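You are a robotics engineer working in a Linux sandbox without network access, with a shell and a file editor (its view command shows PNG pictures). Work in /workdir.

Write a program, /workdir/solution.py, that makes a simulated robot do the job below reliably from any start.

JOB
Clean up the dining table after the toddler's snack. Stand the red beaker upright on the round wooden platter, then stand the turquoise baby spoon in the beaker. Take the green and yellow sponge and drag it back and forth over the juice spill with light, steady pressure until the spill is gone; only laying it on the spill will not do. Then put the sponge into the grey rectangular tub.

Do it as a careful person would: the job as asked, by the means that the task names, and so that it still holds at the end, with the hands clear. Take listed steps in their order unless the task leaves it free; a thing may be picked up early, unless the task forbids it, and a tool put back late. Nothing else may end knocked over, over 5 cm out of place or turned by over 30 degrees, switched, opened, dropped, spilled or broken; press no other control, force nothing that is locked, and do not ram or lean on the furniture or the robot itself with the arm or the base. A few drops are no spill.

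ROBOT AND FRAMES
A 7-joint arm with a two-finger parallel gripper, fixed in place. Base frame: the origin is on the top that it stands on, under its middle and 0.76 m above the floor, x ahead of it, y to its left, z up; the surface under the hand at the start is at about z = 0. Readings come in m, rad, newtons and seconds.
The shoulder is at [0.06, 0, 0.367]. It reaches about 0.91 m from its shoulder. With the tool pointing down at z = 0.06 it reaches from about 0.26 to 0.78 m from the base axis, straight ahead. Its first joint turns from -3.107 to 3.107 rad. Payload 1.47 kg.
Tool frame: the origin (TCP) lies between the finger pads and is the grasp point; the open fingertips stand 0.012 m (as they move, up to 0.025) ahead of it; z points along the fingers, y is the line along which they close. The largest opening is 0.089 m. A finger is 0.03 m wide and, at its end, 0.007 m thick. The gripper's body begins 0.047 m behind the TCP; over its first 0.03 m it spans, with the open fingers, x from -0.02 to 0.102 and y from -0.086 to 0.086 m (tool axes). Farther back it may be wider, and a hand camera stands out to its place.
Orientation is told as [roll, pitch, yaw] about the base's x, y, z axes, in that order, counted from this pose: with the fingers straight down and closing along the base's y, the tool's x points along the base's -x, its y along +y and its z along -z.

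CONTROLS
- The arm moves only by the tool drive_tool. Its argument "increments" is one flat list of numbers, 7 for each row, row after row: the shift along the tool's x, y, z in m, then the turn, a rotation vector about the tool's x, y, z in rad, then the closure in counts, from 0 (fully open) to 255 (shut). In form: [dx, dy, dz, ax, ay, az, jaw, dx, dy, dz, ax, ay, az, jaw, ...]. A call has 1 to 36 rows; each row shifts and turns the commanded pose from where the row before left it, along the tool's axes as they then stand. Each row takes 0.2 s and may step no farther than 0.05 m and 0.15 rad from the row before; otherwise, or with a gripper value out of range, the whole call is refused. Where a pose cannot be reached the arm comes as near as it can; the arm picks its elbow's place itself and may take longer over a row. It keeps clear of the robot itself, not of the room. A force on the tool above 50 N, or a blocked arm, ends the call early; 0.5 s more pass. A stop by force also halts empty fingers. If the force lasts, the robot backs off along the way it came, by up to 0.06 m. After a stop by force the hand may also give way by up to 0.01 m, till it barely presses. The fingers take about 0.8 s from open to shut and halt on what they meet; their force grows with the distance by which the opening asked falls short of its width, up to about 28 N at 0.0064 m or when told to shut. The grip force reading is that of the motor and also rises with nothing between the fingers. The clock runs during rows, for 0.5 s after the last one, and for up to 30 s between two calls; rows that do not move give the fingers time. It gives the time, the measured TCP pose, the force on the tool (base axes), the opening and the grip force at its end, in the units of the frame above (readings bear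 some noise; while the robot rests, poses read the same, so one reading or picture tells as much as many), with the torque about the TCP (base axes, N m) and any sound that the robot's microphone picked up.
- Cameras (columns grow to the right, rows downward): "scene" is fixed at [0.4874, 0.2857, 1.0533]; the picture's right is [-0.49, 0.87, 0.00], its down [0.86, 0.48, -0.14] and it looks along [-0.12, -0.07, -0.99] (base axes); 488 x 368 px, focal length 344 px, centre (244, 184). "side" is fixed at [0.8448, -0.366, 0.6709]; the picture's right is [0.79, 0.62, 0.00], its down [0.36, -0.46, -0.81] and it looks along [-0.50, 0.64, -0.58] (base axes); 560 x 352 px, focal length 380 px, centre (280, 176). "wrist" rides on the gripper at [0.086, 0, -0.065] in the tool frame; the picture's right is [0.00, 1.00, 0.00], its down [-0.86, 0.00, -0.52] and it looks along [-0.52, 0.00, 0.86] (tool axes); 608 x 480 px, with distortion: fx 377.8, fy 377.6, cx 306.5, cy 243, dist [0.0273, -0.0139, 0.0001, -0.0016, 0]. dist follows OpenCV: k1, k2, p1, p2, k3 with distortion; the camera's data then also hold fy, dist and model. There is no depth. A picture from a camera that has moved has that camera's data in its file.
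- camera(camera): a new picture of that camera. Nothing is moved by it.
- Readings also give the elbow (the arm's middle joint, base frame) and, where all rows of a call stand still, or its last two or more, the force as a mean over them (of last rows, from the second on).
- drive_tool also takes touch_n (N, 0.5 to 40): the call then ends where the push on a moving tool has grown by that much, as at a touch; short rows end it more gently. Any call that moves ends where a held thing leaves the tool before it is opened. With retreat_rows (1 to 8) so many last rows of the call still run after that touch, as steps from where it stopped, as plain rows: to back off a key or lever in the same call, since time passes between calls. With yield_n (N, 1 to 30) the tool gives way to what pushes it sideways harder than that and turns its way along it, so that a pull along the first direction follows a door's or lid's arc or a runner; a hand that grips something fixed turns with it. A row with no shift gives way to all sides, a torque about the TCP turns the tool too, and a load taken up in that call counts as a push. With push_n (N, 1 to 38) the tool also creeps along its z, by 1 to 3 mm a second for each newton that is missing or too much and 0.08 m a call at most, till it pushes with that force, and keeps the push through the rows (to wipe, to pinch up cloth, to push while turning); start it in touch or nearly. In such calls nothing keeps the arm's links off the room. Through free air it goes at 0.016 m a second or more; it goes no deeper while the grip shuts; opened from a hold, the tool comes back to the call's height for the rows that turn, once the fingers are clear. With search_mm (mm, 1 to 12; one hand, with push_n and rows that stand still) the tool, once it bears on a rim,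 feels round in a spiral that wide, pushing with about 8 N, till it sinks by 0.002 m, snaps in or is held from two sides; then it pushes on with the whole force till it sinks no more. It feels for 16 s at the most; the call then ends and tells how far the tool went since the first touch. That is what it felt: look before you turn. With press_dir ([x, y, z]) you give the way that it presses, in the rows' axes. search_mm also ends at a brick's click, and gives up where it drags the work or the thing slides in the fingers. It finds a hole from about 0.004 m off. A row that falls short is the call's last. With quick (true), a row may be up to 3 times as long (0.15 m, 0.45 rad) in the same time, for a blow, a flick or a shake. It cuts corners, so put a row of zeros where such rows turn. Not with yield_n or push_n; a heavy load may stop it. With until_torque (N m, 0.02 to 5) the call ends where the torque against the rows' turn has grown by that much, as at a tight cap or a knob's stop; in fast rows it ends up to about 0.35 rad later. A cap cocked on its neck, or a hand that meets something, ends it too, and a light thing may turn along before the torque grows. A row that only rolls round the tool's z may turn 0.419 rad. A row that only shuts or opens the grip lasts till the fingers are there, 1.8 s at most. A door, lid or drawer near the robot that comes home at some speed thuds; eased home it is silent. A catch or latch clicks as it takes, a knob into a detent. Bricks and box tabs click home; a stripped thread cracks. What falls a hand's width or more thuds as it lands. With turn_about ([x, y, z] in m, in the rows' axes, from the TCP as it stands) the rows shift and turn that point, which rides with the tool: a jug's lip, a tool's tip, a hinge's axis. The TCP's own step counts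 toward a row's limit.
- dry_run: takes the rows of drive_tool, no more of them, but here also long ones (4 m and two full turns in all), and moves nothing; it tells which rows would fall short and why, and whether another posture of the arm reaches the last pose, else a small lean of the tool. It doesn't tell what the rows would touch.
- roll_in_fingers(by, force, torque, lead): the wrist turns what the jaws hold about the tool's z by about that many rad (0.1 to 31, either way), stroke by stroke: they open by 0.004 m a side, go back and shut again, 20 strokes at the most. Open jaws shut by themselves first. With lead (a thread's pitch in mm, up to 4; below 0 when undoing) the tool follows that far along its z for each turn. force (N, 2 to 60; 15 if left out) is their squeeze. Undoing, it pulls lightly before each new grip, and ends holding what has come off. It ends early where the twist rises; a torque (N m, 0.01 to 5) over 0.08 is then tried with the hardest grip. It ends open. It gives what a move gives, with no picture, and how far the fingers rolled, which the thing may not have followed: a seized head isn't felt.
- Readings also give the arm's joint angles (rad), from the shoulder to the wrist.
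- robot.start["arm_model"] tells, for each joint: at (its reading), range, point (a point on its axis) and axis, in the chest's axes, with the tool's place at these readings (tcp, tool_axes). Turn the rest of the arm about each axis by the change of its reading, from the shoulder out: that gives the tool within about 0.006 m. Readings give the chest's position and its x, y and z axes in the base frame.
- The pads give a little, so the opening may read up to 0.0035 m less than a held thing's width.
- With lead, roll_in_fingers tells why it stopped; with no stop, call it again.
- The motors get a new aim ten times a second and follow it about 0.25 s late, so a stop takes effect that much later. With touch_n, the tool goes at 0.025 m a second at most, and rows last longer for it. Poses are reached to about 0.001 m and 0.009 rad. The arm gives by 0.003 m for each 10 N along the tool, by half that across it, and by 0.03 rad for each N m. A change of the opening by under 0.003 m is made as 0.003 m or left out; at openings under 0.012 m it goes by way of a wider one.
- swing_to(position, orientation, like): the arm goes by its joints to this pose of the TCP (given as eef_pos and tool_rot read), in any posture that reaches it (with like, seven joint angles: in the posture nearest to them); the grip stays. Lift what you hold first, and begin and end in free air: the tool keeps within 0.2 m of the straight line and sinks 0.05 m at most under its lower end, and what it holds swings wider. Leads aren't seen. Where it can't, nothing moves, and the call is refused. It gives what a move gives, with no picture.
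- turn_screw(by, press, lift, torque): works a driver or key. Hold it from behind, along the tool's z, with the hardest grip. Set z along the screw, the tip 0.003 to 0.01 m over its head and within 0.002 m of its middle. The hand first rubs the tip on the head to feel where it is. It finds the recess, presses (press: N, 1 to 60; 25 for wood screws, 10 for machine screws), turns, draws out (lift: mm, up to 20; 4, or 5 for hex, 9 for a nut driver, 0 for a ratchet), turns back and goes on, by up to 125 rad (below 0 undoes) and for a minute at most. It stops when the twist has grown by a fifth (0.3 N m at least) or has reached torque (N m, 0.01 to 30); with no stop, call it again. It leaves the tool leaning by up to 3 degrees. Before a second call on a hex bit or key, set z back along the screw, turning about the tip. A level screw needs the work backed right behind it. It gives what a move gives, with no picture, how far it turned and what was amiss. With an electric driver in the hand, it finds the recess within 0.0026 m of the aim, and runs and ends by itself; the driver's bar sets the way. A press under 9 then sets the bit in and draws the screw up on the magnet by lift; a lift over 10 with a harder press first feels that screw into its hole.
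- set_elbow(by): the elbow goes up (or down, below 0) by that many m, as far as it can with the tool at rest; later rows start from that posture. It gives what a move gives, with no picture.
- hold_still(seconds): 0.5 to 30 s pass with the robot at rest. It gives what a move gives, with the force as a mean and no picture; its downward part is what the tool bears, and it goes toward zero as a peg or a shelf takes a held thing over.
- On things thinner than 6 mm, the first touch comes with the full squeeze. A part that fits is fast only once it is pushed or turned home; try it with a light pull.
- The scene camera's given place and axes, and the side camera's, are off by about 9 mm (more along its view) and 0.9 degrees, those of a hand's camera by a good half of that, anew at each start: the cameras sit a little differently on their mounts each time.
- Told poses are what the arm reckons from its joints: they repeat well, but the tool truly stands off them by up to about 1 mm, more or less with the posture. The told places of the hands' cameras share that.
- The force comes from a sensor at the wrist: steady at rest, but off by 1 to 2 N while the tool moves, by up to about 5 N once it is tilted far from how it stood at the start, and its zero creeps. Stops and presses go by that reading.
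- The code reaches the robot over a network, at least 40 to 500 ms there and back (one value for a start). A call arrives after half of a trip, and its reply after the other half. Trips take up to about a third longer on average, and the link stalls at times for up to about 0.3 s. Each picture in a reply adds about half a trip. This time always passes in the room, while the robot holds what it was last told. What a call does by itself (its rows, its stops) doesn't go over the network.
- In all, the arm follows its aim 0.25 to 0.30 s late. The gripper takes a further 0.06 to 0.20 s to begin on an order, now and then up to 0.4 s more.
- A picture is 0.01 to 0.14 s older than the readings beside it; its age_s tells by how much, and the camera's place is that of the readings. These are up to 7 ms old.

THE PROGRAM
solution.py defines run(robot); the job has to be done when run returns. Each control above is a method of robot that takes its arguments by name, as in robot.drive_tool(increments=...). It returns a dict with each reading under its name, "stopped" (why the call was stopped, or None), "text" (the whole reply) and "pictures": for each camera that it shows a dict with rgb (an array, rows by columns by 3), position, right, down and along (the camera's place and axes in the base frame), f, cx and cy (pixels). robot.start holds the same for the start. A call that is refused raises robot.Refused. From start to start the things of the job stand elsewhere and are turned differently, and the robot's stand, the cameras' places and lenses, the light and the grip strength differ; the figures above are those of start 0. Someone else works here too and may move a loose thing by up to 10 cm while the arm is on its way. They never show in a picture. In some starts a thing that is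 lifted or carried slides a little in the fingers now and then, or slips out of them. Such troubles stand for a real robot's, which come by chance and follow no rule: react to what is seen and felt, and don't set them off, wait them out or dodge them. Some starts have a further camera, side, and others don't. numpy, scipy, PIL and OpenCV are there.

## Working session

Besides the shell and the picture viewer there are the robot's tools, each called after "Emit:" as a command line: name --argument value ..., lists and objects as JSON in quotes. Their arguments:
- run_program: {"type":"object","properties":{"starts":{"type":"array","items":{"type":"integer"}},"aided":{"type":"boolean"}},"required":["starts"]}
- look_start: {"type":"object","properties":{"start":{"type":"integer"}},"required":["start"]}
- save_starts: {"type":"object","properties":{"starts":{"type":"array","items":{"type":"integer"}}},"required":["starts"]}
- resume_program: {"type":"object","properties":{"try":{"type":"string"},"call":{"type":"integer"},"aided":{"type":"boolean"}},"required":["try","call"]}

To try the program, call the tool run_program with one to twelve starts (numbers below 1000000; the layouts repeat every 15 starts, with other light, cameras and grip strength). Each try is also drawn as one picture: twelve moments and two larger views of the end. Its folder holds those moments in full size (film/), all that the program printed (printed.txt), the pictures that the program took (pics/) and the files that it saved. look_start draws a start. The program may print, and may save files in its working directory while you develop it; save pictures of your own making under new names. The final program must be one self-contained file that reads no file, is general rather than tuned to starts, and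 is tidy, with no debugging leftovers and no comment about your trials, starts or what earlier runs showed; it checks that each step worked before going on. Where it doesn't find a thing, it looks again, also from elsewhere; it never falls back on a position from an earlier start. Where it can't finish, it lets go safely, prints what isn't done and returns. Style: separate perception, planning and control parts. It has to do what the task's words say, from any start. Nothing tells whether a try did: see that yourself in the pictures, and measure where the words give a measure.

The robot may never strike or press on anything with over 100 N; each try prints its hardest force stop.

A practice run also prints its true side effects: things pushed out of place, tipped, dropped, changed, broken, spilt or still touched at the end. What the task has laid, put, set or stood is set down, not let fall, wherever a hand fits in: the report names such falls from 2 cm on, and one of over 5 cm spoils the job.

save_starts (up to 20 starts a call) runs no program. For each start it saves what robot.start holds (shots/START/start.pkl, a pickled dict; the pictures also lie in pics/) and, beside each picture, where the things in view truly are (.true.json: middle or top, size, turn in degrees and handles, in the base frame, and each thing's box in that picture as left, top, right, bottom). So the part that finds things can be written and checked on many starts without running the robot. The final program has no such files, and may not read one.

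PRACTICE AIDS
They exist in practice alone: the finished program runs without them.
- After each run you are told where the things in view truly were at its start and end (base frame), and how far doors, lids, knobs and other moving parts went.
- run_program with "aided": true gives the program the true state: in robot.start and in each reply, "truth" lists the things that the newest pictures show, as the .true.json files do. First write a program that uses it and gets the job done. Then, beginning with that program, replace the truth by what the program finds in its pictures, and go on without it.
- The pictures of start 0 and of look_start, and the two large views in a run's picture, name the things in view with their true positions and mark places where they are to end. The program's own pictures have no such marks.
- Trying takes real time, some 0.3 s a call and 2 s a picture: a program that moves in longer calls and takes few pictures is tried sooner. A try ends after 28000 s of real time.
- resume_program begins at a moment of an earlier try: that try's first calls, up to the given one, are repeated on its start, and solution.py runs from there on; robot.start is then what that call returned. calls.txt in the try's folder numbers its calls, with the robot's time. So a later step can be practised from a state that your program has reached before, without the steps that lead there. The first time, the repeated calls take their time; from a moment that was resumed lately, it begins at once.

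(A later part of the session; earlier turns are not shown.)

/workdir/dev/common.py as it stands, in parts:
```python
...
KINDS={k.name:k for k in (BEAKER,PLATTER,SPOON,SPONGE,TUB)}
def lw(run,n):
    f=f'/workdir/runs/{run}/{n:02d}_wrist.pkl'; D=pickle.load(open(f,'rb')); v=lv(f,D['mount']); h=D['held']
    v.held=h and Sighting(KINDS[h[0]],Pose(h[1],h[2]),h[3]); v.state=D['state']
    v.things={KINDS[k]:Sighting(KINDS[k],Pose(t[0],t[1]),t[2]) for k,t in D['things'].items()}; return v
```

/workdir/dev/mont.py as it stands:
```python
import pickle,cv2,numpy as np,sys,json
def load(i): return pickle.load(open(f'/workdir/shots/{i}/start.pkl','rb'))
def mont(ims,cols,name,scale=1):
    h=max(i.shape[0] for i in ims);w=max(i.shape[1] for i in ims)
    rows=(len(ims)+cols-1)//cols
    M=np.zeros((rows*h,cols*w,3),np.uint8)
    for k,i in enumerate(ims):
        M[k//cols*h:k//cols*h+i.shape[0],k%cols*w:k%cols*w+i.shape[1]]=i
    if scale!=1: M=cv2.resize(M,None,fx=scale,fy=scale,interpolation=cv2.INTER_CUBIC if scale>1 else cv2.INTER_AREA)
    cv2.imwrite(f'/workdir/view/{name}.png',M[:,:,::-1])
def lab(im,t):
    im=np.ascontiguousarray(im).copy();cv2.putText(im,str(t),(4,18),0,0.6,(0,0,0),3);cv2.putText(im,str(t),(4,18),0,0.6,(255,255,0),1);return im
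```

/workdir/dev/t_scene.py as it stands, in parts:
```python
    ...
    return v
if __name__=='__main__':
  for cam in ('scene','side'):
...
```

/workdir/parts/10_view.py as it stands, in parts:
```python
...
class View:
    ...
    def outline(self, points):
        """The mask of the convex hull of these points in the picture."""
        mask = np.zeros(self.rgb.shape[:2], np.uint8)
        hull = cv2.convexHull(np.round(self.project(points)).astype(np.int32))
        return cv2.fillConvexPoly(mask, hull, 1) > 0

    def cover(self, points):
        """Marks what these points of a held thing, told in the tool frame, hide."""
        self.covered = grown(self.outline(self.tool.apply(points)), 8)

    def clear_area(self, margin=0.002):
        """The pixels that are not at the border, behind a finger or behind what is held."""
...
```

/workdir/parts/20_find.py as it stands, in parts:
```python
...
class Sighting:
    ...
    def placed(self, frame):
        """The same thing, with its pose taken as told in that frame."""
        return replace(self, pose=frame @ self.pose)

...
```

```bash
cd /workdir && cat dev/hooks.py dev/common.py dev/ed.py dev/lg.sh dev/v.py mk.sh; ls runs; nproc; free -g
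```

```text
# ---- dev hooks (not in the final program) ----
import pickle as _pk, time as _tm, traceback as _tb
_LOG=[]; _N=[0]; _T={}
def _log(*a):
    s=' '.join(str(np.round(x,4).tolist()) if isinstance(x,np.ndarray) else '%.4g'%x if isinstance(x,float) else str(x) for x in a)
    open('log.txt','a').write(s+'\n')
class _R:
    def __init__(s,r): s._r=r; s.start=r.start; s.Refused=r.Refused; s.n=0
    def __getattr__(s,name):
        f=getattr(s._r,name)
        def g(**k):
            try: r=f(**k)
            except Exception as e: _log('   REFUSED',name,e); raise
            s.n+=1
            t=r.get('truth')
            if t:
                for x in (t['things'] if isinstance(t,dict) else t): _T[x['name']]=x
            if name=='dry_run':
                if 'would fall short' in r['text']: _log('  ',s.n,'dry',r['text'][:150])
            elif name!='camera':
                _log('  ',s.n,name[:5],len(k.get('increments',[]))//7,*[f'{a}={k[a]}' for a in ('touch_n','push_n') if a in k],'t',r['t'],r['eef_pos'],'F',r['contact_force'],'w',r['width'],r['finger_force'],'J3/7 %.1f %.1f'%(r['joint angles'][2],r['joint angles'][6]),(r['stopped'] or '').replace('the force on the tool changed by as much as was asked','TOUCH').split('; the command')[0][:140],*[str((a,v))[:170] for a,v in r.items() if not a.startswith('stopped') and a not in ('t','eef_pos','tool_rot','contact_force','ft_torque','width','finger_force','joint angles','elbow','stopped','text','pictures','chest position','chest axes','truth') and 'mean' not in a and 'joints allow' not in a])
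            elif k['camera']!='wrist': _log('  ',s.n,'camera',k['camera'])
            return r
        return g
def _look(self):
    pic=self.robot.camera(camera='wrist')['pictures']['wrist']; _N[0]+=1
    _pk.dump({'pic':pic,'state':{k:v for k,v in self.readings.items() if k!='pictures'},'truth':dict(_T),'mount':self.mount,
      'held':_J[0].held and (_J[0].held.kind.name,_J[0].held.pose.position,_J[0].held.pose.rotation,_J[0].held.rest),
      'things':{k.name:(t.pose.position,t.pose.rotation,t.rest) for k,t in _J[0].table.things.items()}},open('%02d_wrist.pkl'%_N[0],'wb'))
    h=_J[0].held; t=h and _T.get({'beaker':'red beaker','spoon':'baby spoon','sponge':'sponge'}[h.kind.name])
    _log('  ',self.robot.n,'PIC',_N[0],*(['true in hand',self.pose.inverse().apply(t['centre']),'tilt',t.get('tilt')] if t else []))
    return View(pic,self.mount,self.pose,self.width)
Arm.look=_look
def _d(x):
    if isinstance(x,Sighting): return '<%s %s %s rv%s s%.2f>'%(x.kind.name,x.rest,np.round(x.position,4).tolist(),np.round(np.degrees(Rotation.from_matrix(x.pose.rotation).as_euler('xyz'))).astype(int).tolist(),x.score)
    if isinstance(x,Plan): return '<plan c%.2f %s tw%.2f lean%s>'%(x.cost,np.round(x.poses[min(1,len(x.poses)-1)].position,3).tolist(),attitude(x.poses[0])[0],np.round(attitude(x.poses[0])[1][:2],2).tolist())
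    if isinstance(x,Spill): return '<spill %s n%d>'%(np.round(x.position,3).tolist(),len(x.spots))
    if isinstance(x,list): return [_d(y) for y in x[:2]]
    if isinstance(x,np.ndarray): return x if x.size<8 and x.ndim==1 else 'n%d'%len(x)
    return x
def _wrap(owner,name,enter=False):
    f=owner[name] if isinstance(owner,dict) else getattr(owner,name)
    def g(*a,**k):
        if enter: _log('>',name,*[x.name for x in a if isinstance(x,Kind)])
        t=_tm.process_time()
        try: r=f(*a,**k)
        except Trouble as e:
            if enter: _log('!',name,e)
            raise
        if not enter or r is not None: _log(' =',name,_d(r),'%.1fs'%(_tm.process_time()-t))
        return r
    g.__name__=name
    if isinstance(owner,dict): owner[name]=g
    else: setattr(owner,name,g)
for _n in ('follow','follow_in_hand','find','find_spill','left_of_spill','spoon_stands_in','sponge_lies_in','calibrate_hand_camera','squared_up'): _wrap(globals(),_n)
_wrap(Job,'start_best')
for _n in ('survey_table','stand_beaker_on_platter','stand_spoon_in_beaker','wipe_up_spill','put_sponge_in_tub','pick','locate','put_aside','let_go','withdraw_hand'): _wrap(Job,_n,True)
_J=[None]
Job.attempt.__defaults__=(4,)
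def run(robot):
    _J[0]=Job(_R(robot))
    try: _J[0].do()
    except Exception: _log(_tb.format_exc()); raise
import sys,glob,pickle,json,time;sys.path.insert(0,'/workdir/dev')
from mont import *
src=''.join(open(f).read() for f in sorted(glob.glob('/workdir/parts/*.py')))
open('/workdir/dev/sol.py','w').write(src)
from sol import *
import sol
def toolpose(st): return Pose(np.array(st['eef_pos']),Rotation.from_euler('xyz',st['tool_rot']).as_matrix()@FINGERS_DOWN)
def lv(f,mount=np.zeros(6)):
    D=pickle.load(open(f,'rb'))
    if 'wrist' in f: v=View(D['pic'],mount,toolpose(D['state']),D['state']['width'])
    else: v=View(D['pic'])
    v.T=D['truth']; v.name=f.split('/')[-2][9:]+' '+f.split('/')[-1][:-4]; return v
RUNS=sorted(glob.glob('/workdir/runs/007_*'),key=lambda s:int(s.split('start')[1]))
np.set_printoptions(precision=1,suppress=True,linewidth=200)
KINDS={k.name:k for k in (BEAKER,PLATTER,SPOON,SPONGE,TUB)}
def lw(run,n):
    f=f'/workdir/runs/{run}/{n:02d}_wrist.pkl'; D=pickle.load(open(f,'rb')); v=lv(f,D['mount']); h=D['held']
    v.held=h and Sighting(KINDS[h[0]],Pose(h[1],h[2]),h[3]); v.state=D['state']
    v.things={KINDS[k]:Sighting(KINDS[k],Pose(t[0],t[1]),t[2]) for k,t in D['things'].items()}; return v
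import glob
def sub(a,b,n=1):
    hits=[f for f in glob.glob('/workdir/parts/*.py')+['/workdir/dev/hooks.py'] if a in open(f).read()]
    assert len(hits)==1,(hits,a)
    s=open(hits[0]).read(); assert n is None or s.count(a)==n,(s.count(a),a)
    open(hits[0],'w').write(s.replace(a,b))
def block(start,end,new):
    hits=[f for f in glob.glob('/workdir/parts/*.py') if start in open(f).read()]
    assert len(hits)==1,(hits,start)
    s=open(hits[0]).read(); assert s.count(start)==1,start
    i=s.index(start); j=s.index(end,i+1) if end else len(s)
    open(hits[0],'w').write(s[:i]+new+s[j:])
#!/bin/bash
sed -n "/$2/,\$p" /workdir/runs/$1/log.txt | grep -v "= find \|^> locate" | sed 's/ J3\/7//; s/ [0-9.]*s$//; s/, /,/g; s/  */ /g' | grep -E "${4:-.}" | head -$3 | cut -c1-200
import sys;sys.path.insert(0,'/workdir/dev')
from mont import *
run,cols,scale=sys.argv[1],int(sys.argv[2]),float(sys.argv[3])
L=lambda n:lab(pickle.load(open(f'/workdir/runs/{run}/{n if "_" in n else n+"_wrist"}.pkl','rb'))['pic']['rgb'],n)
mont([L(n) for n in sys.argv[4:]],cols,'a',scale)
#!/bin/bash
# mk.sh [final]
cd /workdir; cat parts/*.py > solution.py; [ "$1" = final ] || cat dev/hooks.py >> solution.py; python -c "import solution"
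002_start0
003_start0
004_start0
005_start0
006_start4
007_start0
007_start1
007_start11
007_start14
007_start2
007_start3
007_start4
007_start5
007_start6
007_start7
007_start8
007_start9
009_start4
010_start1
011_start4
012_start4
013_start0
013_start1
013_start10
013_start11
013_start12
013_start13
013_start2
013_start3
013_start5
013_start6
013_start7
013_start9
2
               total        used        free      shared  buff/cache   available
Mem:               3           0           3           0           0           3
Swap:              0           0           0
```

```bash
cd /workdir && cut -c1-220 runs/013_start0/log.txt | tail -90
```

```text
   175 drive 7 t 322.1 [0.38, 0.2349, 0.0757] F [0.5, -0.2, -0.2] w 0.0476 4.2 J3/7 -2.4 -2.3 
   176 dry would fall short: row 6, 7, 8, 9 (row 6: joint 1 at its end (1 is at the shoulder); short by 0.022 m and 0.052 rad; another posture of the arm reaches
   177 dry would fall short: row 6, 7, 8, 9 (row 6: joint 1 at its end (1 is at the shoulder); short by 0.008 m and 0.017 rad; another posture of the arm reaches
   178 dry would fall short: row 9, 10, 11, 12, 13 (row 9: joint 1 at its end (1 is at the shoulder); short by 0.01 m and 0.087 rad; another posture of the arm r
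   179 dry would fall short: row 6, 7, 8, 9 (row 6: joint 1 at its end (1 is at the shoulder); short by 0.034 m and 0.105 rad; another posture of the arm reaches
   180 dry would fall short: row 6, 7, 8, 9 (row 6: joint 1 at its end (1 is at the shoulder); short by 0.02 m and 0.052 rad; another posture of the arm reaches 
   181 dry would fall short: row 9, 10, 11, 12, 13 (row 9: joint 1 at its end (1 is at the shoulder); short by 0.021 m and 0.209 rad; another posture of the arm 
   182 dry would fall short: row 6, 7, 8, 9 (row 6: joint 1 at its end (1 is at the shoulder); short by 0.031 m and 0.105 rad; another posture of the arm reaches
   183 dry would fall short: row 7, 8, 9 (row 7: joint 1 at its end (1 is at the shoulder); short by 0.053 m and 0.14 rad; another posture of the arm reaches the
   184 dry would fall short: row 7, 8, 9 (row 7: joint 1 at its end (1 is at the shoulder); short by 0.049 m and 0.14 rad; another posture of the arm reaches the
   185 dry would fall short: row 6, 7, 8, 9 (row 6: joint 1 at its end (1 is at the shoulder); short by 0.005 m and 0.017 rad; another posture of the arm reaches
   186 dry would fall short: row 6, 7, 8, 9 (row 6: joint 1 at its end (1 is at the shoulder); short by 0.015 m and 0.052 rad; another posture of the arm reaches
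   187 dry would fall short: row 6, 7, 8, 9 (row 6: joint 1 at its end (1 is at the shoulder); short by 0.011 m and 0.035 rad; another posture of the arm reaches
   188 dry would fall short: row 9, 10, 11, 12, 13 (row 9: joint 1 at its end (1 is at the shoulder); short by 0.006 m and 0.052 rad; another posture of the arm 
   189 dry would fall short: row 9, 10, 11, 12, 13 (row 9: joint 1 at its end (1 is at the shoulder); short by 0.018 m and 0.175 rad; another posture of the arm 
   190 dry would fall short: row 7, 8, 9 (row 7: joint 1 at its end (1 is at the shoulder); short by 0.031 m and 0.07 rad; another posture of the arm reaches the
   191 dry would fall short: row 7, 8, 9 (row 7: joint 1 at its end (1 is at the shoulder); short by 0.037 m and 0.07 rad; another posture of the arm reaches the
   192 dry would fall short: row 10, 11, 12, 13 (row 10: joint 1 at its end (1 is at the shoulder); short by 0.033 m and 0.332 rad; another posture of the arm re
   193 dry would fall short: row 10, 11, 12, 13 (row 10: joint 1 at its end (1 is at the shoulder); short by 0.029 m and 0.297 rad; another posture of the arm re
   194 dry would fall short: row 10, 11, 12, 13 (row 10: joint 1 at its end (1 is at the shoulder); short by 0.018 m and 0.175 rad; another posture of the arm re
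   195 dry would fall short: row 10, 11, 12, 13 (row 10: joint 1 at its end (1 is at the shoulder); short by 0.013 m and 0.105 rad; another posture of the arm re
   196 drive 26 t 335.9 [0.39, 0.225, 0.2998] F [0.5, -0.6, -0.7] w 0.0476 4.4 J3/7 -2.1 -0.4 
   REFUSED swing_to it found no way there; nothing moved
> put_sponge_in_tub
> put_aside
   198 drive 17 t 340.8 [0.3252, 0.2611, 0.0721] F [0.9, -0.3, 0.2] w 0.0476 4.1 J3/7 -2.1 -2.7 
 = start_best <plan c0.33 [0.326, 0.261, 0.032] tw1.06 lean[0.74, -0.42]> 0.1s
   199 drive 24 touch_n=2.0 t 344.8 [0.3262, 0.2604, 0.0339] F [0.7, -0.3, 1.0] w 0.0479 4.5 J3/7 -2.2 -2.7 stopped in row 15: TOUCH
> let_go
   200 drive 2 t 346.4 [0.3261, 0.2604, 0.0338] F [0.4, -0.2, -0.1] w 0.0886 0.1 J3/7 -2.2 -2.7 
   201 drive 4 t 348 [0.3255, 0.2606, 0.0935] F [0.4, -0.5, 0.2] w 0.0886 0 J3/7 -2.1 -2.6 
> locate tub
   203 drive 16 t 352.6 [0.5387, 0.4623, 0.2112] F [0.4, -0.4, 0.2] w 0.0886 0 J3/7 -2.1 -0.6 
 = start_best <plan c0.01 [0.538, 0.462, 0.212] tw0.86 lean[0.3, -0.26]> 0.1s
   204 PIC 50
 = find ['<tub flat [0.5355, 0.5128, 0.045] rv[0, 0, 133] s1.00>'] 0.2s
 = locate <tub flat [0.5355, 0.5128, 0.045] rv[0, 0, 133] s1.00> 0.3s
 = sponge_lies_in False 0.0s
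> pick sponge
   205 drive 14 t 356.9 [0.3909, 0.2247, 0.2998] F [0.4, -0.4, 0.0] w 0.0886 0 J3/7 -1.0 0.3 
   206 swing 0 t 359.2 [0.3907, 0.2248, 0.2993] F [0.7, -0.6, -0.1] w 0.0886 0 J3/7 -0.0 0.0 
> locate sponge
   208 drive 8 t 362.1 [0.3007, 0.2508, 0.2047] F [0.6, -0.2, 0.0] w 0.0886 0.1 J3/7 -0.2 -0.9 
 = start_best <plan c0.03 [0.3, 0.251, 0.204] tw0.46 lean[0.18, -0.36]> 0.1s
   209 PIC 51
 = find ['<sponge flat [0.3161, 0.2986, 0.016] rv[0, 0, 105] s0.99>'] 0.1s
 = locate <sponge flat [0.3161, 0.2986, 0.016] rv[0, 0, 105] s0.99> 0.2s
   211 drive 12 t 366.7 [0.3386, 0.2123, 0.076] F [0.9, -0.6, -0.1] w 0.0886 0 J3/7 -2.1 -2.5 
 = start_best <plan c0.08 [0.326, 0.261, 0.031] tw1.19 lean[0.79, -0.32]> 0.3s
   212 PIC 52
 = follow <sponge flat [0.316, 0.2991, 0.016] rv[0, 0, 105] s0.97> 0.1s
   213 drive 14 touch_n=3.0 t 370.9 [0.3266, 0.2607, 0.0324] F [0.6, -0.8, -0.1] w 0.0886 0 J3/7 -2.2 -2.5 
   214 PIC 53
 = follow <sponge flat [0.3152, 0.2995, 0.016] rv[0, 0, 105] s0.97> 0.1s
   215 drive 2 t 373.8 [0.327, 0.2607, 0.0327] F [0.5, -1.4, 2.7] w 0.0473 4.9 J3/7 -2.2 -2.5 
 = squared_up <sponge flat [0.0144, -0.0, 0.0414] rv[-180, -48, 0] s0.97> 0.0s
   216 PIC 54
 = follow_in_hand <sponge flat [0.0144, 0.0, 0.0414] rv[-180, -48, 0] s0.93> 0.0s
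   217 drive 7 t 376.6 [0.338, 0.212, 0.0755] F [0.3, -0.8, -0.5] w 0.0469 3.9 J3/7 -2.1 -2.4 
   218 dry would fall short: row 7, 8, 9, 10 (row 7: joint 1 at its end (1 is at the shoulder); short by 0.011 m and 0.035 rad; another posture of the arm reache
   219 dry would fall short: row 8, 9, 10 (row 8: joint 1 at its end (1 is at the shoulder); short by 0.049 m and 0.105 rad; another posture of the arm reaches t
   220 dry would fall short: row 11, 12, 13, 14 (row 11: joint 1 at its end (1 is at the shoulder); short by 0.027 m and 0.209 rad; another posture of the arm re
   221 dry would fall short: row 7, 8, 9, 10 (row 7: joint 1 at its end (1 is at the shoulder); short by 0.022 m and 0.07 rad; another posture of the arm reaches
   222 dry would fall short: row 7, 8, 9, 10 (row 7: joint 1 at its end (1 is at the shoulder); short by 0.008 m and 0.017 rad; another posture of the arm reache
   223 dry would fall short: row 10, 11, 12, 13, 14 (row 10: joint 1 at its end (1 is at the shoulder); short by 0.005 m and 0.035 rad; another posture of the ar
   224 dry would fall short: row 7, 8, 9, 10 (row 7: joint 1 at its end (1 is at the shoulder); short by 0.02 m and 0.07 rad; another posture of the arm reaches 
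   225 dry would fall short: row 8, 9, 10 (row 8: joint 1 at its end (1 is at the shoulder); short by 0.044 m and 0.122 rad; another posture of the arm reaches t
   226 dry would fall short: row 8, 9, 10 (row 8: joint 1 at its end (1 is at the shoulder); short by 0.04 m and 0.105 rad; another posture of the arm reaches th
   227 dry would fall short: row 11, 12, 13, 14 (row 11: joint 1 at its end (1 is at the shoulder); short by 0.024 m and 0.175 rad; another posture of the arm re
   228 dry would fall short: row 8, 9, 10 (row 8: joint 1 at its end (1 is at the shoulder); short by 0.045 m and 0.105 rad; another posture of the arm reaches t
   229 dry would fall short: row 7, 8, 9, 10 (row 7: joint 1 at its end (1 is at the shoulder); short by 0.005 m and 0.017 rad; another posture of the arm reache
   230 dry would fall short: row 8, 9, 10 (row 8: joint 1 at its end (1 is at the shoulder); short by 0.053 m and 0.157 rad; another posture of the arm reaches t
   231 dry would fall short: row 11, 12, 13, 14 (row 11: joint 1 at its end (1 is at the shoulder); short by 0.035 m and 0.262 rad; another posture of the arm re
   232 dry would fall short: row 11, 12, 13, 14 (row 11: joint 1 at its end (1 is at the shoulder); short by 0.02 m and 0.14 rad; another posture of the arm reac
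   233 dry would fall short: row 11, 12, 13, 14 (row 11: joint 1 at its end (1 is at the shoulder); short by 0.017 m and 0.122 rad; another posture of the arm re
   234 dry would fall short: row 8, 9, 10 (row 8: joint 1 at its end (1 is at the shoulder); short by 0.026 m and 0.052 rad; another posture of the arm reaches t
   235 dry would fall short: row 8, 9, 10 (row 8: joint 1 at its end (1 is at the shoulder); short by 0.029 m and 0.052 rad; another posture of the arm reaches t
   236 dry would fall short: row 11, 12, 13, 14 (row 11: joint 1 at its end (1 is at the shoulder); short by 0.008 m and 0.07 rad; another posture of the arm rea
   237 dry would fall short: row 11, 12, 13, 14 (row 11: joint 1 at its end (1 is at the shoulder); short by 0.004 m and 0.035 rad; another posture of the arm re
   238 drive 17 t 389.3 [0.3909, 0.2246, 0.3005] F [0.6, -0.4, 0.0] w 0.0469 4.1 J3/7 -0.5 0.1 
! put_sponge_in_tub there is no clear way for the hand
> withdraw_hand
> put_aside
   240 drive 17 t 394.1 [0.326, 0.2612, 0.0721] F [0.4, 0.0, -0.2] w 0.0469 4.2 J3/7 -0.8 -2.9 
 = start_best <plan c0.33 [0.326, 0.261, 0.033] tw1.06 lean[0.74, -0.42]> 0.1s
   241 drive 24 touch_n=2.0 t 398 [0.3269, 0.2605, 0.0349] F [0.7, -0.8, 0.9] w 0.0469 4.2 J3/7 -0.7 -2.9 stopped in row 15: TOUCH
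> let_go
   242 drive 2 t 399.8 [0.3267, 0.261, 0.0345] F [0.3, -0.7, 0.1] w 0.0889 0 J3/7 -0.7 -2.9 
   243 drive 4 t 401.6 [0.326, 0.26, 0.0941] F [0.7, -0.4, 0.2] w 0.0889 0 J3/7 -0.9 -2.8 
   244 drive 19 t 406.3 [0.3905, 0.2249, 0.3] F [0.5, -0.6, -0.3] w 0.0889 0 J3/7 -0.4 0.1 
```

```bash
cd /workdir && python - <<'E'
import sys; sys.path.insert(0,'dev')
from common import *
np.set_printoptions(precision=2)
for n in (43,44,45,46,47,48,49,50,51,52,53,54):
    v=lw('013_start0',n); print(n,np.array(v.state['joint angles']),np.array(v.state['elbow']),np.array(v.state['eef_pos']))
S=pickle.load(open('shots/0/start.pkl','rb')); 
for j in S['arm_model']['joints'] if 'joints' in S['arm_model'] else [S['arm_model']]: print(j)
print({k:v for k,v in S['arm_model'].items() if k!='joints'})
E
grep -v " dry " runs/013_start0/log.txt | sed -n '/> put_sponge_in_tub/,$p' | grep -v "= find \|^> locate" | sed 's/ J3\/7//; s/ [0-9.]*s$//; s/, /,/g; s/  */ /g' | head -75 | cut -c1-170
```

```text
43 [ 1.18  1.13 -0.88  0.9   0.79  1.38 -1.81] [0.2  0.24 0.46] [0.54 0.5  0.2 ]
44 [ 1.18  1.28 -0.83  0.93  0.85  1.22 -1.83] [0.21 0.25 0.42] [0.54 0.5  0.1 ]
45 [ 1.32  0.85 -0.9   1.53  1.16  1.07 -1.57] [0.16 0.22 0.54] [0.54 0.46 0.21]
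46 [ 2.71  0.48 -2.07  2.7   1.16  0.85 -1.91] [-0.02  0.09  0.64] [0.32 0.25 0.21]
47 [ 2.66 -0.82 -2.38  2.18  0.22  0.83 -2.31] [ 0.29 -0.08  0.54] [0.38 0.23 0.08]
48 [ 2.74 -0.93 -2.4   2.24  0.22  0.62 -2.31] [ 0.31 -0.07  0.51] [0.34 0.27 0.03]
49 [ 2.73 -0.94 -2.39  2.24  0.22  0.62 -2.31] [ 0.31 -0.07  0.51] [0.35 0.27 0.03]
50 [ 3.06 -0.97 -2.1   1.57 -0.65  0.8  -0.59] [0.32 0.02 0.51] [0.54 0.46 0.21]
51 [ 1.01 -0.37 -0.25  2.93  0.43  0.24 -0.89] [ 0.04 -0.06  0.66] [0.3  0.25 0.2 ]
52 [ 2.27 -0.78 -2.13  2.63  0.68  0.31 -2.46] [ 0.24 -0.14  0.56] [0.34 0.21 0.08]
53 [ 2.44 -1.04 -2.18  2.57  0.68  0.06 -2.48] [ 0.29 -0.14  0.49] [0.33 0.26 0.03]
54 [ 2.45 -1.03 -2.19  2.56  0.68  0.06 -2.47] [ 0.29 -0.14  0.49] [0.33 0.26 0.03]
{'at': [1.22819, -0.6833, -0.67387, 2.35742, -0.41382, 1.36904, -2.37993], 'range': [[-3.05433, 3.05433], [-2.02458, 2.05949], [-3.05433, 3.05433], [-0.05236, 3.15905], [-3.05433, 3.05433], [-1.65806, 3.10669], [-3.05433, 3.05433]], 'point': [[0.06, 0.0, 0.0], [0.06, 0.0, 0.0], [-0.0022, -0.1742, 0.2273], [0.0394, -0.1553, 0.2532], [0.314, 0.0636, 0.2539], [0.314, 0.0636, 0.2539], [0.369, 0.116, 0.1569]], 'axis': [[0.0, 0.0, 1.0], [-0.9419, 0.336, 0.0], [-0.2121, -0.5946, 0.7755], [-0.5734, 0.7183, 0.3939], [0.709, 0.6761, -0.2007], [-0.6901, 0.7237, 0.0], [-0.0002, -0.0001, -1.0]], 'slides': [False, False, False, False, False, False, False], 'tcp': [0.369, 0.116, 0.0071], 'tool_axes': [[-1.0, 0.0001, 0.0002], [0.0001, 1.0, -0.0001], [-0.0002, -0.0001, -1.0]]}
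{'at': [1.22819, -0.6833, -0.67387, 2.35742, -0.41382, 1.36904, -2.37993], 'range': [[-3.05433, 3.05433], [-2.02458, 2.05949], [-3.05433, 3.05433], [-0.05236, 3.15905], [-3.05433, 3.05433], [-1.65806, 3.10669], [-3.05433, 3.05433]], 'point': [[0.06, 0.0, 0.0], [0.06, 0.0, 0.0], [-0.0022, -0.1742, 0.2273], [0.0394, -0.1553, 0.2532], [0.314, 0.0636, 0.2539], [0.314, 0.0636, 0.2539], [0.369, 0.116, 0.1569]], 'axis': [[0.0, 0.0, 1.0], [-0.9419, 0.336, 0.0], [-0.2121, -0.5946, 0.7755], [-0.5734, 0.7183, 0.3939], [0.709, 0.6761, -0.2007], [-0.6901, 0.7237, 0.0], [-0.0002, -0.0001, -1.0]], 'slides': [False, False, False, False, False, False, False], 'tcp': [0.369, 0.116, 0.0071], 'tool_axes': [[-1.0, 0.0001, 0.0002], [0.0001, 1.0, -0.0001], [-0.0002, -0.0001, -1.0]]}
> put_sponge_in_tub
> put_aside
 111 drive 18 t 197.9 [0.316,0.2844,0.0756] F [0.4,-0.2,0.1] w 0.0473 4.6 0.3 -3.1 
 = start_best <plan c0.37 [0.316,0.285,0.035] tw0.73 lean[0.63,-0.7]>
 112 drive 24 touch_n=2.0 t 201.9 [0.3157,0.2863,0.0362] F [0.5,0.1,2.1] w 0.0473 5.7 -0.2 -3.1 stopped in row 15: TOUCH
> let_go
 113 drive 2 t 203.6 [0.3153,0.2859,0.036] F [0.5,0.2,0.3] w 0.0889 0 -0.2 -3.1 
 114 drive 5 t 205.5 [0.3155,0.2848,0.096] F [0.6,0.1,0.0] w 0.0889 0 -0.3 -2.9 
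 116 drive 16 t 209.9 [0.5382,0.4619,0.2122] F [0.4,-0.1,0.3] w 0.0889 0.1 -0.4 -1.4 
 = start_best <plan c0.01 [0.538,0.462,0.212] tw0.86 lean[0.3,-0.26]>
 117 PIC 32
 = locate <tub flat [0.5357,0.5128,0.045] rv[0,0,133] s1.00>
 = sponge_lies_in False
> pick sponge
 119 drive 14 t 214.9 [0.3192,0.2509,0.2036] F [0.4,-0.2,0.1] w 0.0889 0.2 -0.4 -1.5 
 = start_best <plan c0.01 [0.32,0.25,0.204] tw0.90 lean[0.31,-0.25]>
 120 PIC 33
 = locate <sponge flat [0.3178,0.2994,0.016] rv[0,0,80] s0.98>
 122 drive 7 t 218.5 [0.3085,0.2365,0.0771] F [0.8,-0.2,0.4] w 0.0889 0 -0.7 -2.6 
 = start_best <plan c0.28 [0.312,0.264,0.032] tw0.64 lean[0.33,-0.44]>
 123 PIC 34
 = follow <sponge flat [0.3177,0.2993,0.016] rv[0,0,81] s0.97>
 124 drive 11 touch_n=3.0 t 222.2 [0.3115,0.2644,0.0321] F [0.8,0.0,0.6] w 0.0889 0.1 -0.6 -2.6 
 125 PIC 35
 = follow <sponge flat [0.318,0.3003,0.016] rv[0,0,81] s0.96>
 126 drive 2 t 224.6 [0.3117,0.2638,0.0331] F [0.1,-1.2,3.3] w 0.0479 5.1 -0.6 -2.6 
 = squared_up <sponge flat [0.0225,0.0,0.034] rv[-180,-32,0] s0.96>
 127 PIC 36
 = follow_in_hand <sponge flat [0.0225,0.0,0.034] rv[-180,-32,0] s0.97>
 128 drive 6 t 227.2 [0.3072,0.2373,0.0758] F [0.0,-0.4,-0.6] w 0.0476 5 -0.7 -2.6 
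 130 drive 20 t 232.9 [0.5503,0.4964,0.1886] F [0.8,0.0,0.6] w 0.0476 4.7 -0.6 -1.7 
 = start_best <plan c1.12 [0.551,0.496,0.1] tw1.53 lean[0.0,0.0]>
 131 PIC 37 true in hand [0.0212,-0.0001,0.0376] tilt None
 = follow_in_hand <sponge flat [0.0216,0.0,0.0366] rv[-180,-35,0] s0.95>
 = follow None
! put_sponge_in_tub the tub is not where it was
> put_sponge_in_tub
> put_aside
 133 drive 22 t 239.3 [0.3445,0.2717,0.0754] F [0.5,0.2,-0.2] w 0.0476 4.6 -0.5 -2.7 
 = start_best <plan c0.26 [0.343,0.273,0.034] tw1.59 lean[0.61,0.01]>
 134 drive 24 touch_n=2.0 t 243.2 [0.3444,0.2719,0.0345] F [0.5,-0.1,1.2] w 0.0479 4.4 -0.5 -2.8 stopped in row 16: TOUCH
> let_go
 135 drive 2 t 245.5 [0.3443,0.2717,0.0345] F [-0.2,-0.4,0.4] w 0.0889 0.1 -0.5 -2.8 
 136 drive 4 t 247.2 [0.344,0.2714,0.0944] F [0.6,-0.5,-0.4] w 0.0889 0 -0.5 -2.7 
 138 drive 16 t 251.7 [0.5393,0.4615,0.2107] F [0.5,-0.5,-0.3] w 0.0889 0.1 -0.6 -1.5 
 = start_best <plan c0.03 [0.538,0.462,0.212] tw0.86 lean[0.3,-0.26]>
 139 PIC 38
 = locate <tub flat [0.5355,0.5126,0.045] rv[0,0,133] s1.00>
 = sponge_lies_in False
> pick sponge
 141 drive 14 t 256.5 [0.3213,0.2479,0.2045] F [0.3,-0.5,0.0] w 0.0889 0.1 -0.7 -1.4 
 = start_best <plan c0.01 [0.322,0.248,0.203] tw0.90 lean[0.31,-0.25]>
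 142 PIC 39
 = locate <sponge flat [0.3184,0.2976,0.016] rv[0,0,135] s0.99>
 144 drive 12 t 261.1 [0.3826,0.2344,0.075] F [0.4,0.0,0.2] w 0.0889 0.2 -0.7 -2.9 
 = start_best <plan c0.08 [0.346,0.27,0.031] tw1.74 lean[0.84,0.14]>
 145 PIC 40
 = follow <sponge flat [0.3181,0.2973,0.016] rv[0,0,136] s0.98>
 146 drive 14 touch_n=3.0 t 265.4 [0.3463,0.2702,0.0323] F [0.8,0.1,0.0] w 0.0889 0 -0.6 -3.0 
 147 PIC 41
 = follow <sponge flat [0.3173,0.2982,0.016] rv[0,0,136] s0.97>
 148 drive 2 t 267.8 [0.3474,0.2696,0.0337] F [1.3,-1.1,2.5] w 0.0455 5 -0.6 -3.0 
 = squared_up <sponge flat [0.014,-0.0,0.0429] rv[-180,-49,0] s0.97>
 149 PIC 42
 = follow_in_hand <sponge flat [0.014,-0.0,0.0429] rv[-180,-49,0] s0.96>
 150 drive 7 t 270.7 [0.3823,0.2342,0.0751] F [0.1,0.2,-0.2] w 0.0451 4.3 -0.7 -2.9 
 152 drive 22 t 276.4 [0.5433,0.5032,0.2041] F [1.1,-0.3,-0.2] w 0.0451 4.2 -0.9 -1.8 
 = start_best <plan c1.01 [0.545,0.502,0.1] tw1.52 lean[0.0,0.0]>
 153 PIC 43 true in hand [0.0129,0.0004,0.0461] tilt None
 = follow_in_hand <sponge flat [0.0131,0.0,0.0442] rv[-180,-50,0] s0.93>
 = follow <tub flat [0.5376,0.511,0.045] rv[0,0,134] s1.00>
 154 drive 21 touch_n=2.0 t 282.1 [0.5446,0.5022,0.1] F [1.0,-0.3,0.2] w 0.0451 3.9 -0.8 -1.8 
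 155 PIC 44 true in hand [0.0122,-0.0001,0.046] tilt None
 = follow None
 156 drive 5 t 284.6 [0.5453,0.5025,0.2035] F [0.4,-0.1,-0.5] w 0.0451 4.2 -0.9 -1.8 
```

```bash
cd /workdir && for s in 0 5 10 6; do echo "== $s"; grep -B4 "not where it was" runs/013_start$s/log.txt | grep -E "PIC|follow |^!" | cut -c1-150; done; cat dev/mont.py
```

```text
== 0
   131 PIC 37 true in hand [0.0212, -0.0001, 0.0376] tilt None
 = follow None 0.1s
! put_sponge_in_tub the tub is not where it was
   155 PIC 44 true in hand [0.0122, -0.0001, 0.046] tilt None
 = follow None 0.1s
! put_sponge_in_tub the tub is not where it was
== 5
   130 PIC 38 true in hand [0.0119, 0.0005, 0.0434] tilt None
 = follow None 0.2s
! put_sponge_in_tub the tub is not where it was
== 10
   131 PIC 37 true in hand [0.013, -0.0002, 0.044] tilt None
 = follow <tub flat [0.5061, 0.5504, 0.045] rv[0, 0, 136] s0.51> 0.1s
! put_sponge_in_tub the tub is not where it was
== 6
   89 PIC 27
 = follow None 0.1s
! pick the sponge is not where it was
! wipe_up_spill the sponge is not where it was
   98 PIC 30
 = follow None 0.1s
! pick the sponge is not where it was
! wipe_up_spill the sponge is not where it was
   107 PIC 33
 = follow None 0.1s
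! pick the sponge is not where it was
! wipe_up_spill the sponge is not where it was
   116 PIC 36
 = follow None 0.1s
! pick the sponge is not where it was
! wipe_up_spill the sponge is not where it was
import pickle,cv2,numpy as np,sys,json
def load(i): return pickle.load(open(f'/workdir/shots/{i}/start.pkl','rb'))
def mont(ims,cols,name,scale=1):
    h=max(i.shape[0] for i in ims);w=max(i.shape[1] for i in ims)
    rows=(len(ims)+cols-1)//cols
    M=np.zeros((rows*h,cols*w,3),np.uint8)
    for k,i in enumerate(ims):
        M[k//cols*h:k//cols*h+i.shape[0],k%cols*w:k%cols*w+i.shape[1]]=i
    if scale!=1: M=cv2.resize(M,None,fx=scale,fy=scale,interpolation=cv2.INTER_CUBIC if scale>1 else cv2.INTER_AREA)
    cv2.imwrite(f'/workdir/view/{name}.png',M[:,:,::-1])
def lab(im,t):
    im=np.ascontiguousarray(im).copy();cv2.putText(im,str(t),(4,18),0,0.6,(0,0,0),3);cv2.putText(im,str(t),(4,18),0,0.6,(255,255,0),1);return im
```

```bash
cd /workdir && cat > dev/o.py <<'E'
# o.py cols scale run:n:kind ...   overlay of believed things + clear area
import sys; sys.path.insert(0,'/workdir/dev')
from common import *
def ov(v,kinds,title):
    im=v.rgb.copy()
    if v.held: v.cover(v.held.points)
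    c=v.clear_area()
    cv2.drawContours(im,cv2.findContours(c.astype(np.uint8),cv2.RETR_LIST,cv2.CHAIN_APPROX_NONE)[0],-1,(0,0,255),1)
    for k in kinds:
        t=v.things.get(k) or (v.held and v.held.kind is k and v.held.placed(v.tool))
        if t: cv2.drawContours(im,cv2.findContours(v.outline(t.points).astype(np.uint8),cv2.RETR_LIST,cv2.CHAIN_APPROX_NONE)[0],-1,(255,0,255),1)
    return lab(im,title)
if __name__=='__main__':
    ims=[]
    for a in sys.argv[3:]:
        r,n,*k=a.split(':'); r=r if 'start' in r else r.replace('.','_start')
        ims.append(ov(lw(r,int(n)),[KINDS[x] for x in k],a))
    mont(ims,int(sys.argv[1]),'a',float(sys.argv[2]))
E
python dev/o.py 3 0.8 013.0:37:tub 013.0:44:tub 013.5:38:tub 013.10:37:tub 013.6:26:sponge 013.6:27:sponge
```

```text
(no output)
```

View /workdir/view/a.png

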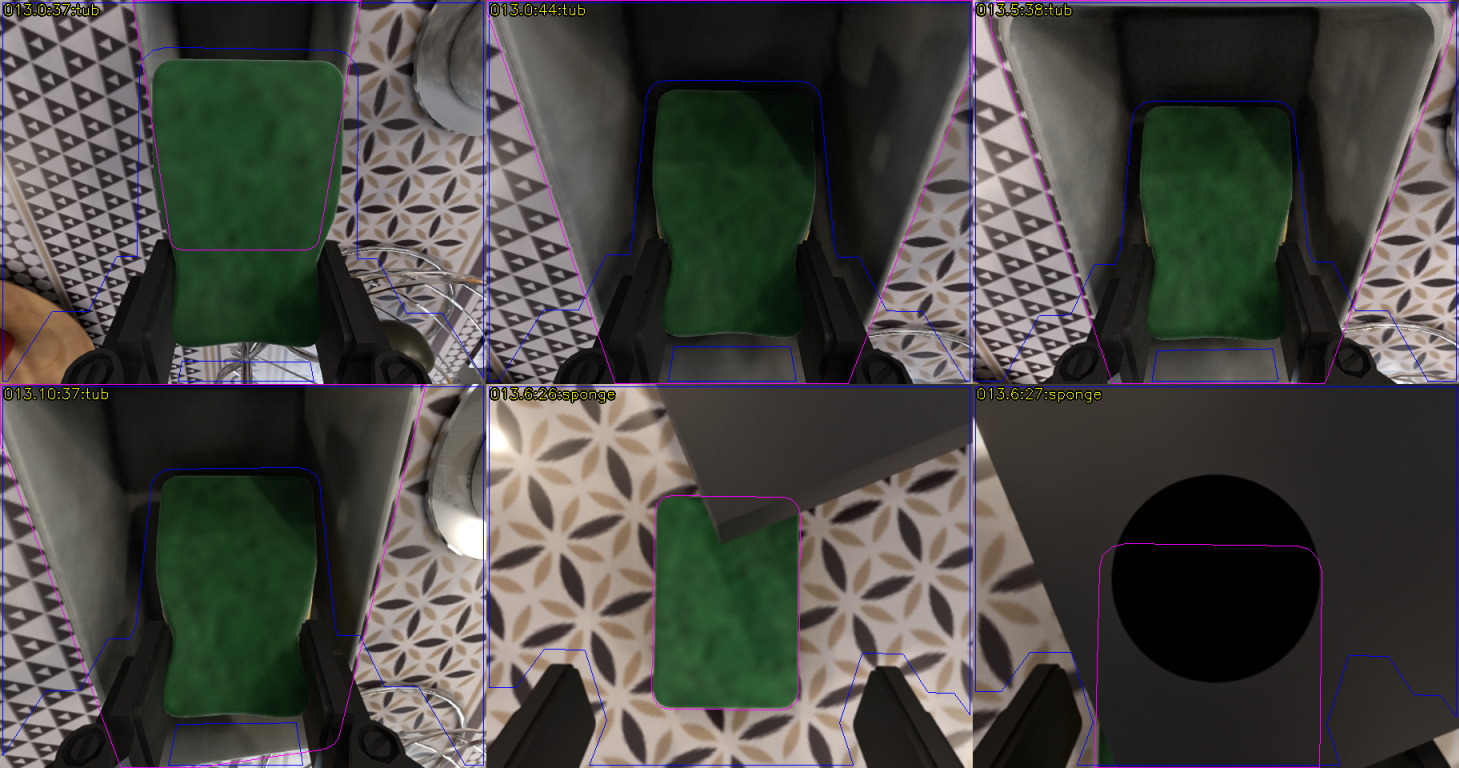

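```bash
cd /workdir && cat > dev/inhand.py <<'E'
import sys,re,glob
for f in sorted(glob.glob(f'/workdir/runs/{sys.argv[1]}_*/log.txt'),key=lambda s:int(s.split('start')[1].split('/')[0])):
    L=open(f).read().split('\n'); out=[]
    for i,l in enumerate(L):
        m=re.search(r'PIC (\d+) true in hand (\[.*?\]) tilt (\S+)',l)
        if m and 'follow_in_hand' in L[i+1]:
            t=[round(1000*x) for x in eval(m[2])]
            g=re.search(r'<(\w+) .*?(\[.*?\]) rv(\[.*?\]) s(\S+)>',L[i+1])
            if g: 
                e=[round(1000*x) for x in eval(g[2])]
                out.append(f'{g[1][:4]}{m[1]} T{t[0]},{t[2]} E{e[0]},{e[2]} p{eval(g[3])[1]}'+('' if m[3]=='None' else ' t'+m[3]))
            else: out.append(f'{m[1]} T{t} None')
    print(f.split('/')[-2][4:],' | '.join(out))
E
python dev/inhand.py 013; for s in 0 1 2 3 5 6 7 9 10 11 12 13; do echo "== $s: $(grep -h '^! [swp][tiu]' runs/013_start$s/log.txt | cut -d' ' -f3- | uniq -c | tr '\n' ';' | sed 's/  */ /g')"; done
```

```text
start0 beak11 T-1,26 E0,27 p-3 t0 | beak12 T-1,26 E1,26 p-3 t4 | spoo19 T25,50 E27,51 p-37 t24 | spoo20 T25,49 E27,50 p-37 t71 | spon29 T-6,24 E-7,20 p-54 | spon30 T-6,25 E-7,22 p-54 | spon31 T-5,25 E-7,23 p-54 | spon37 T21,38 E22,37 p-35 | spon43 T13,46 E13,44 p-50
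start1 beak15 T-1,27 E11,-10 p3 t0 | beak16 T-1,26 E10,-9 p3 t5 | beak17 T-2,27 E11,-8 p2 t24 | beak18 T-2,27 E12,-6 p-2 t2 | beak19 T-4,24 E11,-8 p-2 t23 | beak20 T-7,21 E9,-14 p-1 t2 | beak21 T-6,21 E9,-13 p-2 t3
start2 beak11 T-1,25 E2,20 p0 t3 | beak12 T-1,25 E2,19 p0 t3 | spoo19 T26,49 E28,51 p-38 t24 | spoo20 T25,50 E27,50 p-37 t70 | spon29 T0,20 E-2,22 p-14 | spon30 T-1,19 E-2,22 p-13 | spon31 T0,19 E-3,22 p-14 | spon37 T17,44 E12,44 p-52 | spon38 T16,44 E12,44 p-52
start3 beak11 T-2,26 E7,-7 p0 t0 | beak12 T-2,26 E7,-6 p0 t3 | beak13 T-1,26 E8,-7 p-1 t24 | beak14 T-1,26 E9,-5 p0 t2 | beak15 T-1,25 E9,-6 p0 t25 | beak16 T0,27 E9,-5 p0 t0 | beak17 T0,26 E9,-7 p0 t25 | beak18 T-1,26 E9,-7 p0 t0
start5 beak11 T-1,26 E4,16 p-2 t0 | beak12 T0,26 E4,16 p-2 t2 | spoo19 T24,49 E26,51 p-36 t24 | spoo20 T24,50 E26,49 p-36 t73 | spon29 T-1,20 E-2,22 p12 | spon30 T-1,21 E-2,22 p13 | spon31 T-1,20 E-2,23 p14 | spon37 T12,44 E12,43 p51 | spon44 T13,44 E14,44 p-52
start6 beak11 T0,26 E-3,26 p-12 t0 | beak12 T0,27 E-2,26 p-12 t13 | spoo19 T24,50 E25,52 p-38 t24 | spoo20 T24,50 E26,52 p-39 t70
start7 beak11 T2,19 E6,24 p13 t1 | beak12 T2,18 E6,22 p12 t13 | spoo19 T24,50 E27,51 p-38 t24 | spoo20 T24,50 E28,50 p-39 t71 | spon29 T-2,21 E-3,22 p-13 | spon30 T-2,21 E-3,22 p-13 | spon31 T-1,21 E-3,23 p-14 | spon37 T15,45 E14,42 p51
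start9 beak11 T-1,26 E-1,25 p-8 t0 | beak12 T-1,27 E0,24 p-8 t14 | spoo19 T24,50 E26,52 p-37 t24 | spoo20 T24,49 E26,52 p-38 t71 | spon29 T0,21 E-1,22 p-14 | spon30 T0,20 E0,23 p-16 | spon36 T13,45 E12,45 p-52
start10 beak11 T0,26 E4,20 p0 t0 | beak12 T0,26 E5,18 p0 t3 | spoo19 T23,49 E24,50 p-37 t25 | spoo20 T22,50 E25,50 p-38 t72 | spon29 T0,21 E-1,21 p14 | spon30 T0,21 E-1,22 p15 | spon36 T13,44 E14,44 p52 | spon43 T13,46 E13,45 p-51
start11 beak15 T-1,26 E1,20 p-6 t0 | beak16 T-1,26 E1,20 p-6 t7 | spoo23 T24,50 E27,53 p-37 t24 | spoo24 T24,50 E25,50 p-35 t72 | spon33 T27,27 E27,25 p-17 | spon34 T27,27 E26,25 p-18 | spon35 T28,27 E26,26 p-19 | spon36 T28,27 E27,26 p-18 | spon37 T28,27 E26,26 p-19 | spon38 T28,27 E26,27 p-19 | spon39 T27,27 E27,27 p-19 | spon40 T28,28 E26,27 p-19 | spon41 T28,27 E26,26 p-19 | spon42 T26,27 E27,27 p-19 | spon43 T28,27 E26,26 p-19 | spon44 T28,27 E27,26 p-19
start12 beak11 T-2,28 E4,28 p10 t0 | beak12 T0,28 E4,27 p9 t10 | spoo23 T25,50 E27,49 p-38 t24 | spoo24 T25,49 E28,51 p-38 t71 | spon33 T-2,20 E-1,22 p14 | spon34 T-2,20 E-1,22 p14 | spon35 T-2,20 E-2,23 p14 | spon41 T14,45 E13,41 p-49
start13 beak11 T-2,27 E6,-1 p3 t0 | beak12 T-1,26 E7,-1 p2 t3 | beak13 T0,27 E9,-2 p5 t25 | beak14 T1,26 E9,-3 p3 t2 | beak15 T1,26 E10,-4 p6 t26 | beak16 T1,26 E10,-4 p5 t2 | beak17 T1,27 E10,-4 p5 t26 | beak18 T2,26 E10,-4 p5 t1
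== 0:  2 the tub is not where it was; 1 there is no clear way for the hand;
== 1:  2 the beaker is not where it was; 3 the beaker met something on its way down;
== 2: 
== 3:  4 the beaker met something on its way down;
== 5:  1 the tub is not where it was;
== 6:  8 the sponge is not where it was;
== 7: 
== 9: 
== 10:  1 the tub is not where it was;
== 11:  2 the beaker is not where it was; 4 the place of the spill can't be seen whole;
== 12:  2 the spoon slipped out of the fingers;
== 13:  4 the beaker met something on its way down;
```

```bash
cd /workdir && for s in 9 12 2 7; do echo "== $s"; grep -v " dry " runs/013_start$s/log.txt | tail -19 | grep -v "= find \|^> locate" | sed 's/ J3\/7//; s/ [0-9.]*s$//; s/, /,/g; s/  */ /g' | cut -c1-170 | head -14; done
```

```text
== 9
 125 PIC 36 true in hand [0.0134,0.0005,0.0448] tilt None
 = follow_in_hand <sponge flat [0.0121,-0.0,0.0448] rv[-180,-52,0] s0.95>
 = follow <tub flat [0.7252,0.0234,0.045] rv[0,0,93] s1.00>
 126 drive 21 touch_n=2.0 t 200.2 [0.7265,0.0154,0.0996] F [0.1,0.1,-0.1] w 0.0476 4.2 -0.2 -1.7 
 127 PIC 37 true in hand [0.0137,0.0,0.0456] tilt None
 = follow <tub flat [0.7254,0.0225,0.045] rv[0,0,93] s0.73>
> let_go
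 128 drive 2 t 202 [0.7264,0.0153,0.099] F [0.1,0.3,-1.5] w 0.072 0.1 -0.2 -1.7 
 129 drive 5 t 203.6 [0.726,0.0149,0.1688] F [0.2,0.2,-1.7] w 0.072 0.1 -0.2 -1.7 
 131 drive 11 t 206.7 [0.6909,-0.0105,0.2122] F [-0.2,0.3,-0.4] w 0.0728 0 -0.2 -1.4 
 = start_best <plan c0.03 [0.691,-0.01,0.212] tw0.86 lean[0.3,-0.26]>
 132 drive 2 t 208.2 [0.6912,-0.0098,0.2117] F [-0.3,0.4,-0.4] w 0.0888 0.1 -0.2 -1.4 
 133 PIC 38
 = locate <tub flat [0.7241,0.0146,0.045] rv[0,0,80] s1.00>
== 12
 = follow_in_hand <sponge flat [0.0131,0.0,0.0413] rv[-180,-49,0] s0.93>
 = follow <tub flat [0.568,0.4701,0.045] rv[0,0,128] s1.00>
 145 drive 21 touch_n=2.0 t 217 [0.579,0.4575,0.0986] F [0.0,-0.1,0.1] w 0.0481 3.6 0.9 -1.2 
 146 PIC 42 true in hand [0.0138,-0.0006,0.0456] tilt None
 = follow <tub flat [0.5778,0.4604,0.045] rv[0,0,130] s0.58>
> let_go
 147 drive 2 t 218.6 [0.5791,0.4575,0.0982] F [0.0,0.1,-1.3] w 0.0713 0.1 0.9 -1.2 
 148 drive 5 t 220.3 [0.5794,0.4576,0.1679] F [0.0,0.2,-1.4] w 0.0713 0 0.9 -1.2 
 150 drive 8 t 222.7 [0.5681,0.4181,0.2126] F [-0.3,-0.5,0.5] w 0.0719 0.1 1.0 -0.6 
 = start_best <plan c0.03 [0.568,0.418,0.212] tw0.86 lean[0.3,-0.26]>
 151 drive 2 t 224 [0.5681,0.4182,0.2125] F [-0.1,-0.5,0.4] w 0.0887 0.1 1.0 -0.6 
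 152 PIC 43
 = locate <tub flat [0.586,0.4459,0.045] rv[0,0,104] s1.00>
 = sponge_lies_in True
== 2
 = follow_in_hand <sponge flat [0.0122,0.0,0.0442] rv[-180,-52,0] s0.96>
 = follow <tub flat [0.7779,0.2706,0.045] rv[0,0,86] s1.00>
 133 drive 17 touch_n=2.0 t 219.3 [0.7667,0.2562,0.1233] F [0.2,0.0,-0.1] w 0.0476 4.1 0.9 -0.8 
 134 PIC 39 true in hand [0.0158,0.0001,0.0435] tilt None
 = follow <tub flat [0.7789,0.2699,0.045] rv[0,0,86] s0.97>
> let_go
 135 drive 2 t 221.2 [0.7667,0.2562,0.1233] F [0.0,-0.1,0.1] w 0.0728 0.1 0.9 -0.8 
 136 drive 5 t 222.9 [0.7669,0.2559,0.193] F [-0.1,-0.1,-0.7] w 0.0728 0.1 0.9 -0.8 
 138 drive 8 t 225.5 [0.7407,0.2363,0.2119] F [0.3,0.1,-0.3] w 0.0728 0.1 1.0 -0.1 
 = start_best <plan c0.03 [0.741,0.236,0.212] tw0.43 lean[0.17,-0.36]>
 139 drive 2 t 227 [0.7407,0.2364,0.2119] F [0.3,0.3,-0.4] w 0.0888 0 1.0 -0.1 
 140 PIC 40
 = locate <tub flat [0.7779,0.2713,0.045] rv[0,0,86] s0.99>
 = sponge_lies_in True
== 7
 = follow_in_hand <sponge flat [0.0143,0.0,0.0419] rv[180,51,-180] s0.94>
 = follow <tub flat [0.4005,-0.7153,0.045] rv[0,0,5] s1.00>
 132 drive 14 touch_n=2.0 t 203.8 [0.3736,-0.7085,0.1232] F [0.1,0.4,0.0] w 0.0474 4.3 1.1 -1.1 
 133 PIC 38 true in hand [0.0154,-0.0009,0.0454] tilt None
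 = follow <tub flat [0.3965,-0.7162,0.045] rv[0,0,6] s0.92>
> let_go
 134 drive 2 t 205.4 [0.3736,-0.7084,0.1234] F [-0.2,0.6,-0.1] w 0.0725 0 1.1 -1.1 
 135 drive 5 t 207.1 [0.3742,-0.7081,0.1932] F [0.0,0.2,-0.5] w 0.0725 0 1.1 -1.1 
 137 drive 10 t 209.8 [0.3622,-0.6806,0.2121] F [0.2,0.5,0.2] w 0.0725 0.1 1.1 -0.1 
 = start_best <plan c0.03 [0.363,-0.68,0.212] tw0.43 lean[0.17,-0.36]>
 138 drive 2 t 211.2 [0.362,-0.6806,0.2113] F [0.0,0.1,-0.2] w 0.0888 0.1 1.1 -0.1 
 139 PIC 39
 = locate <tub flat [0.4006,-0.7148,0.045] rv[0,0,6] s1.00>
 = sponge_lies_in True
```

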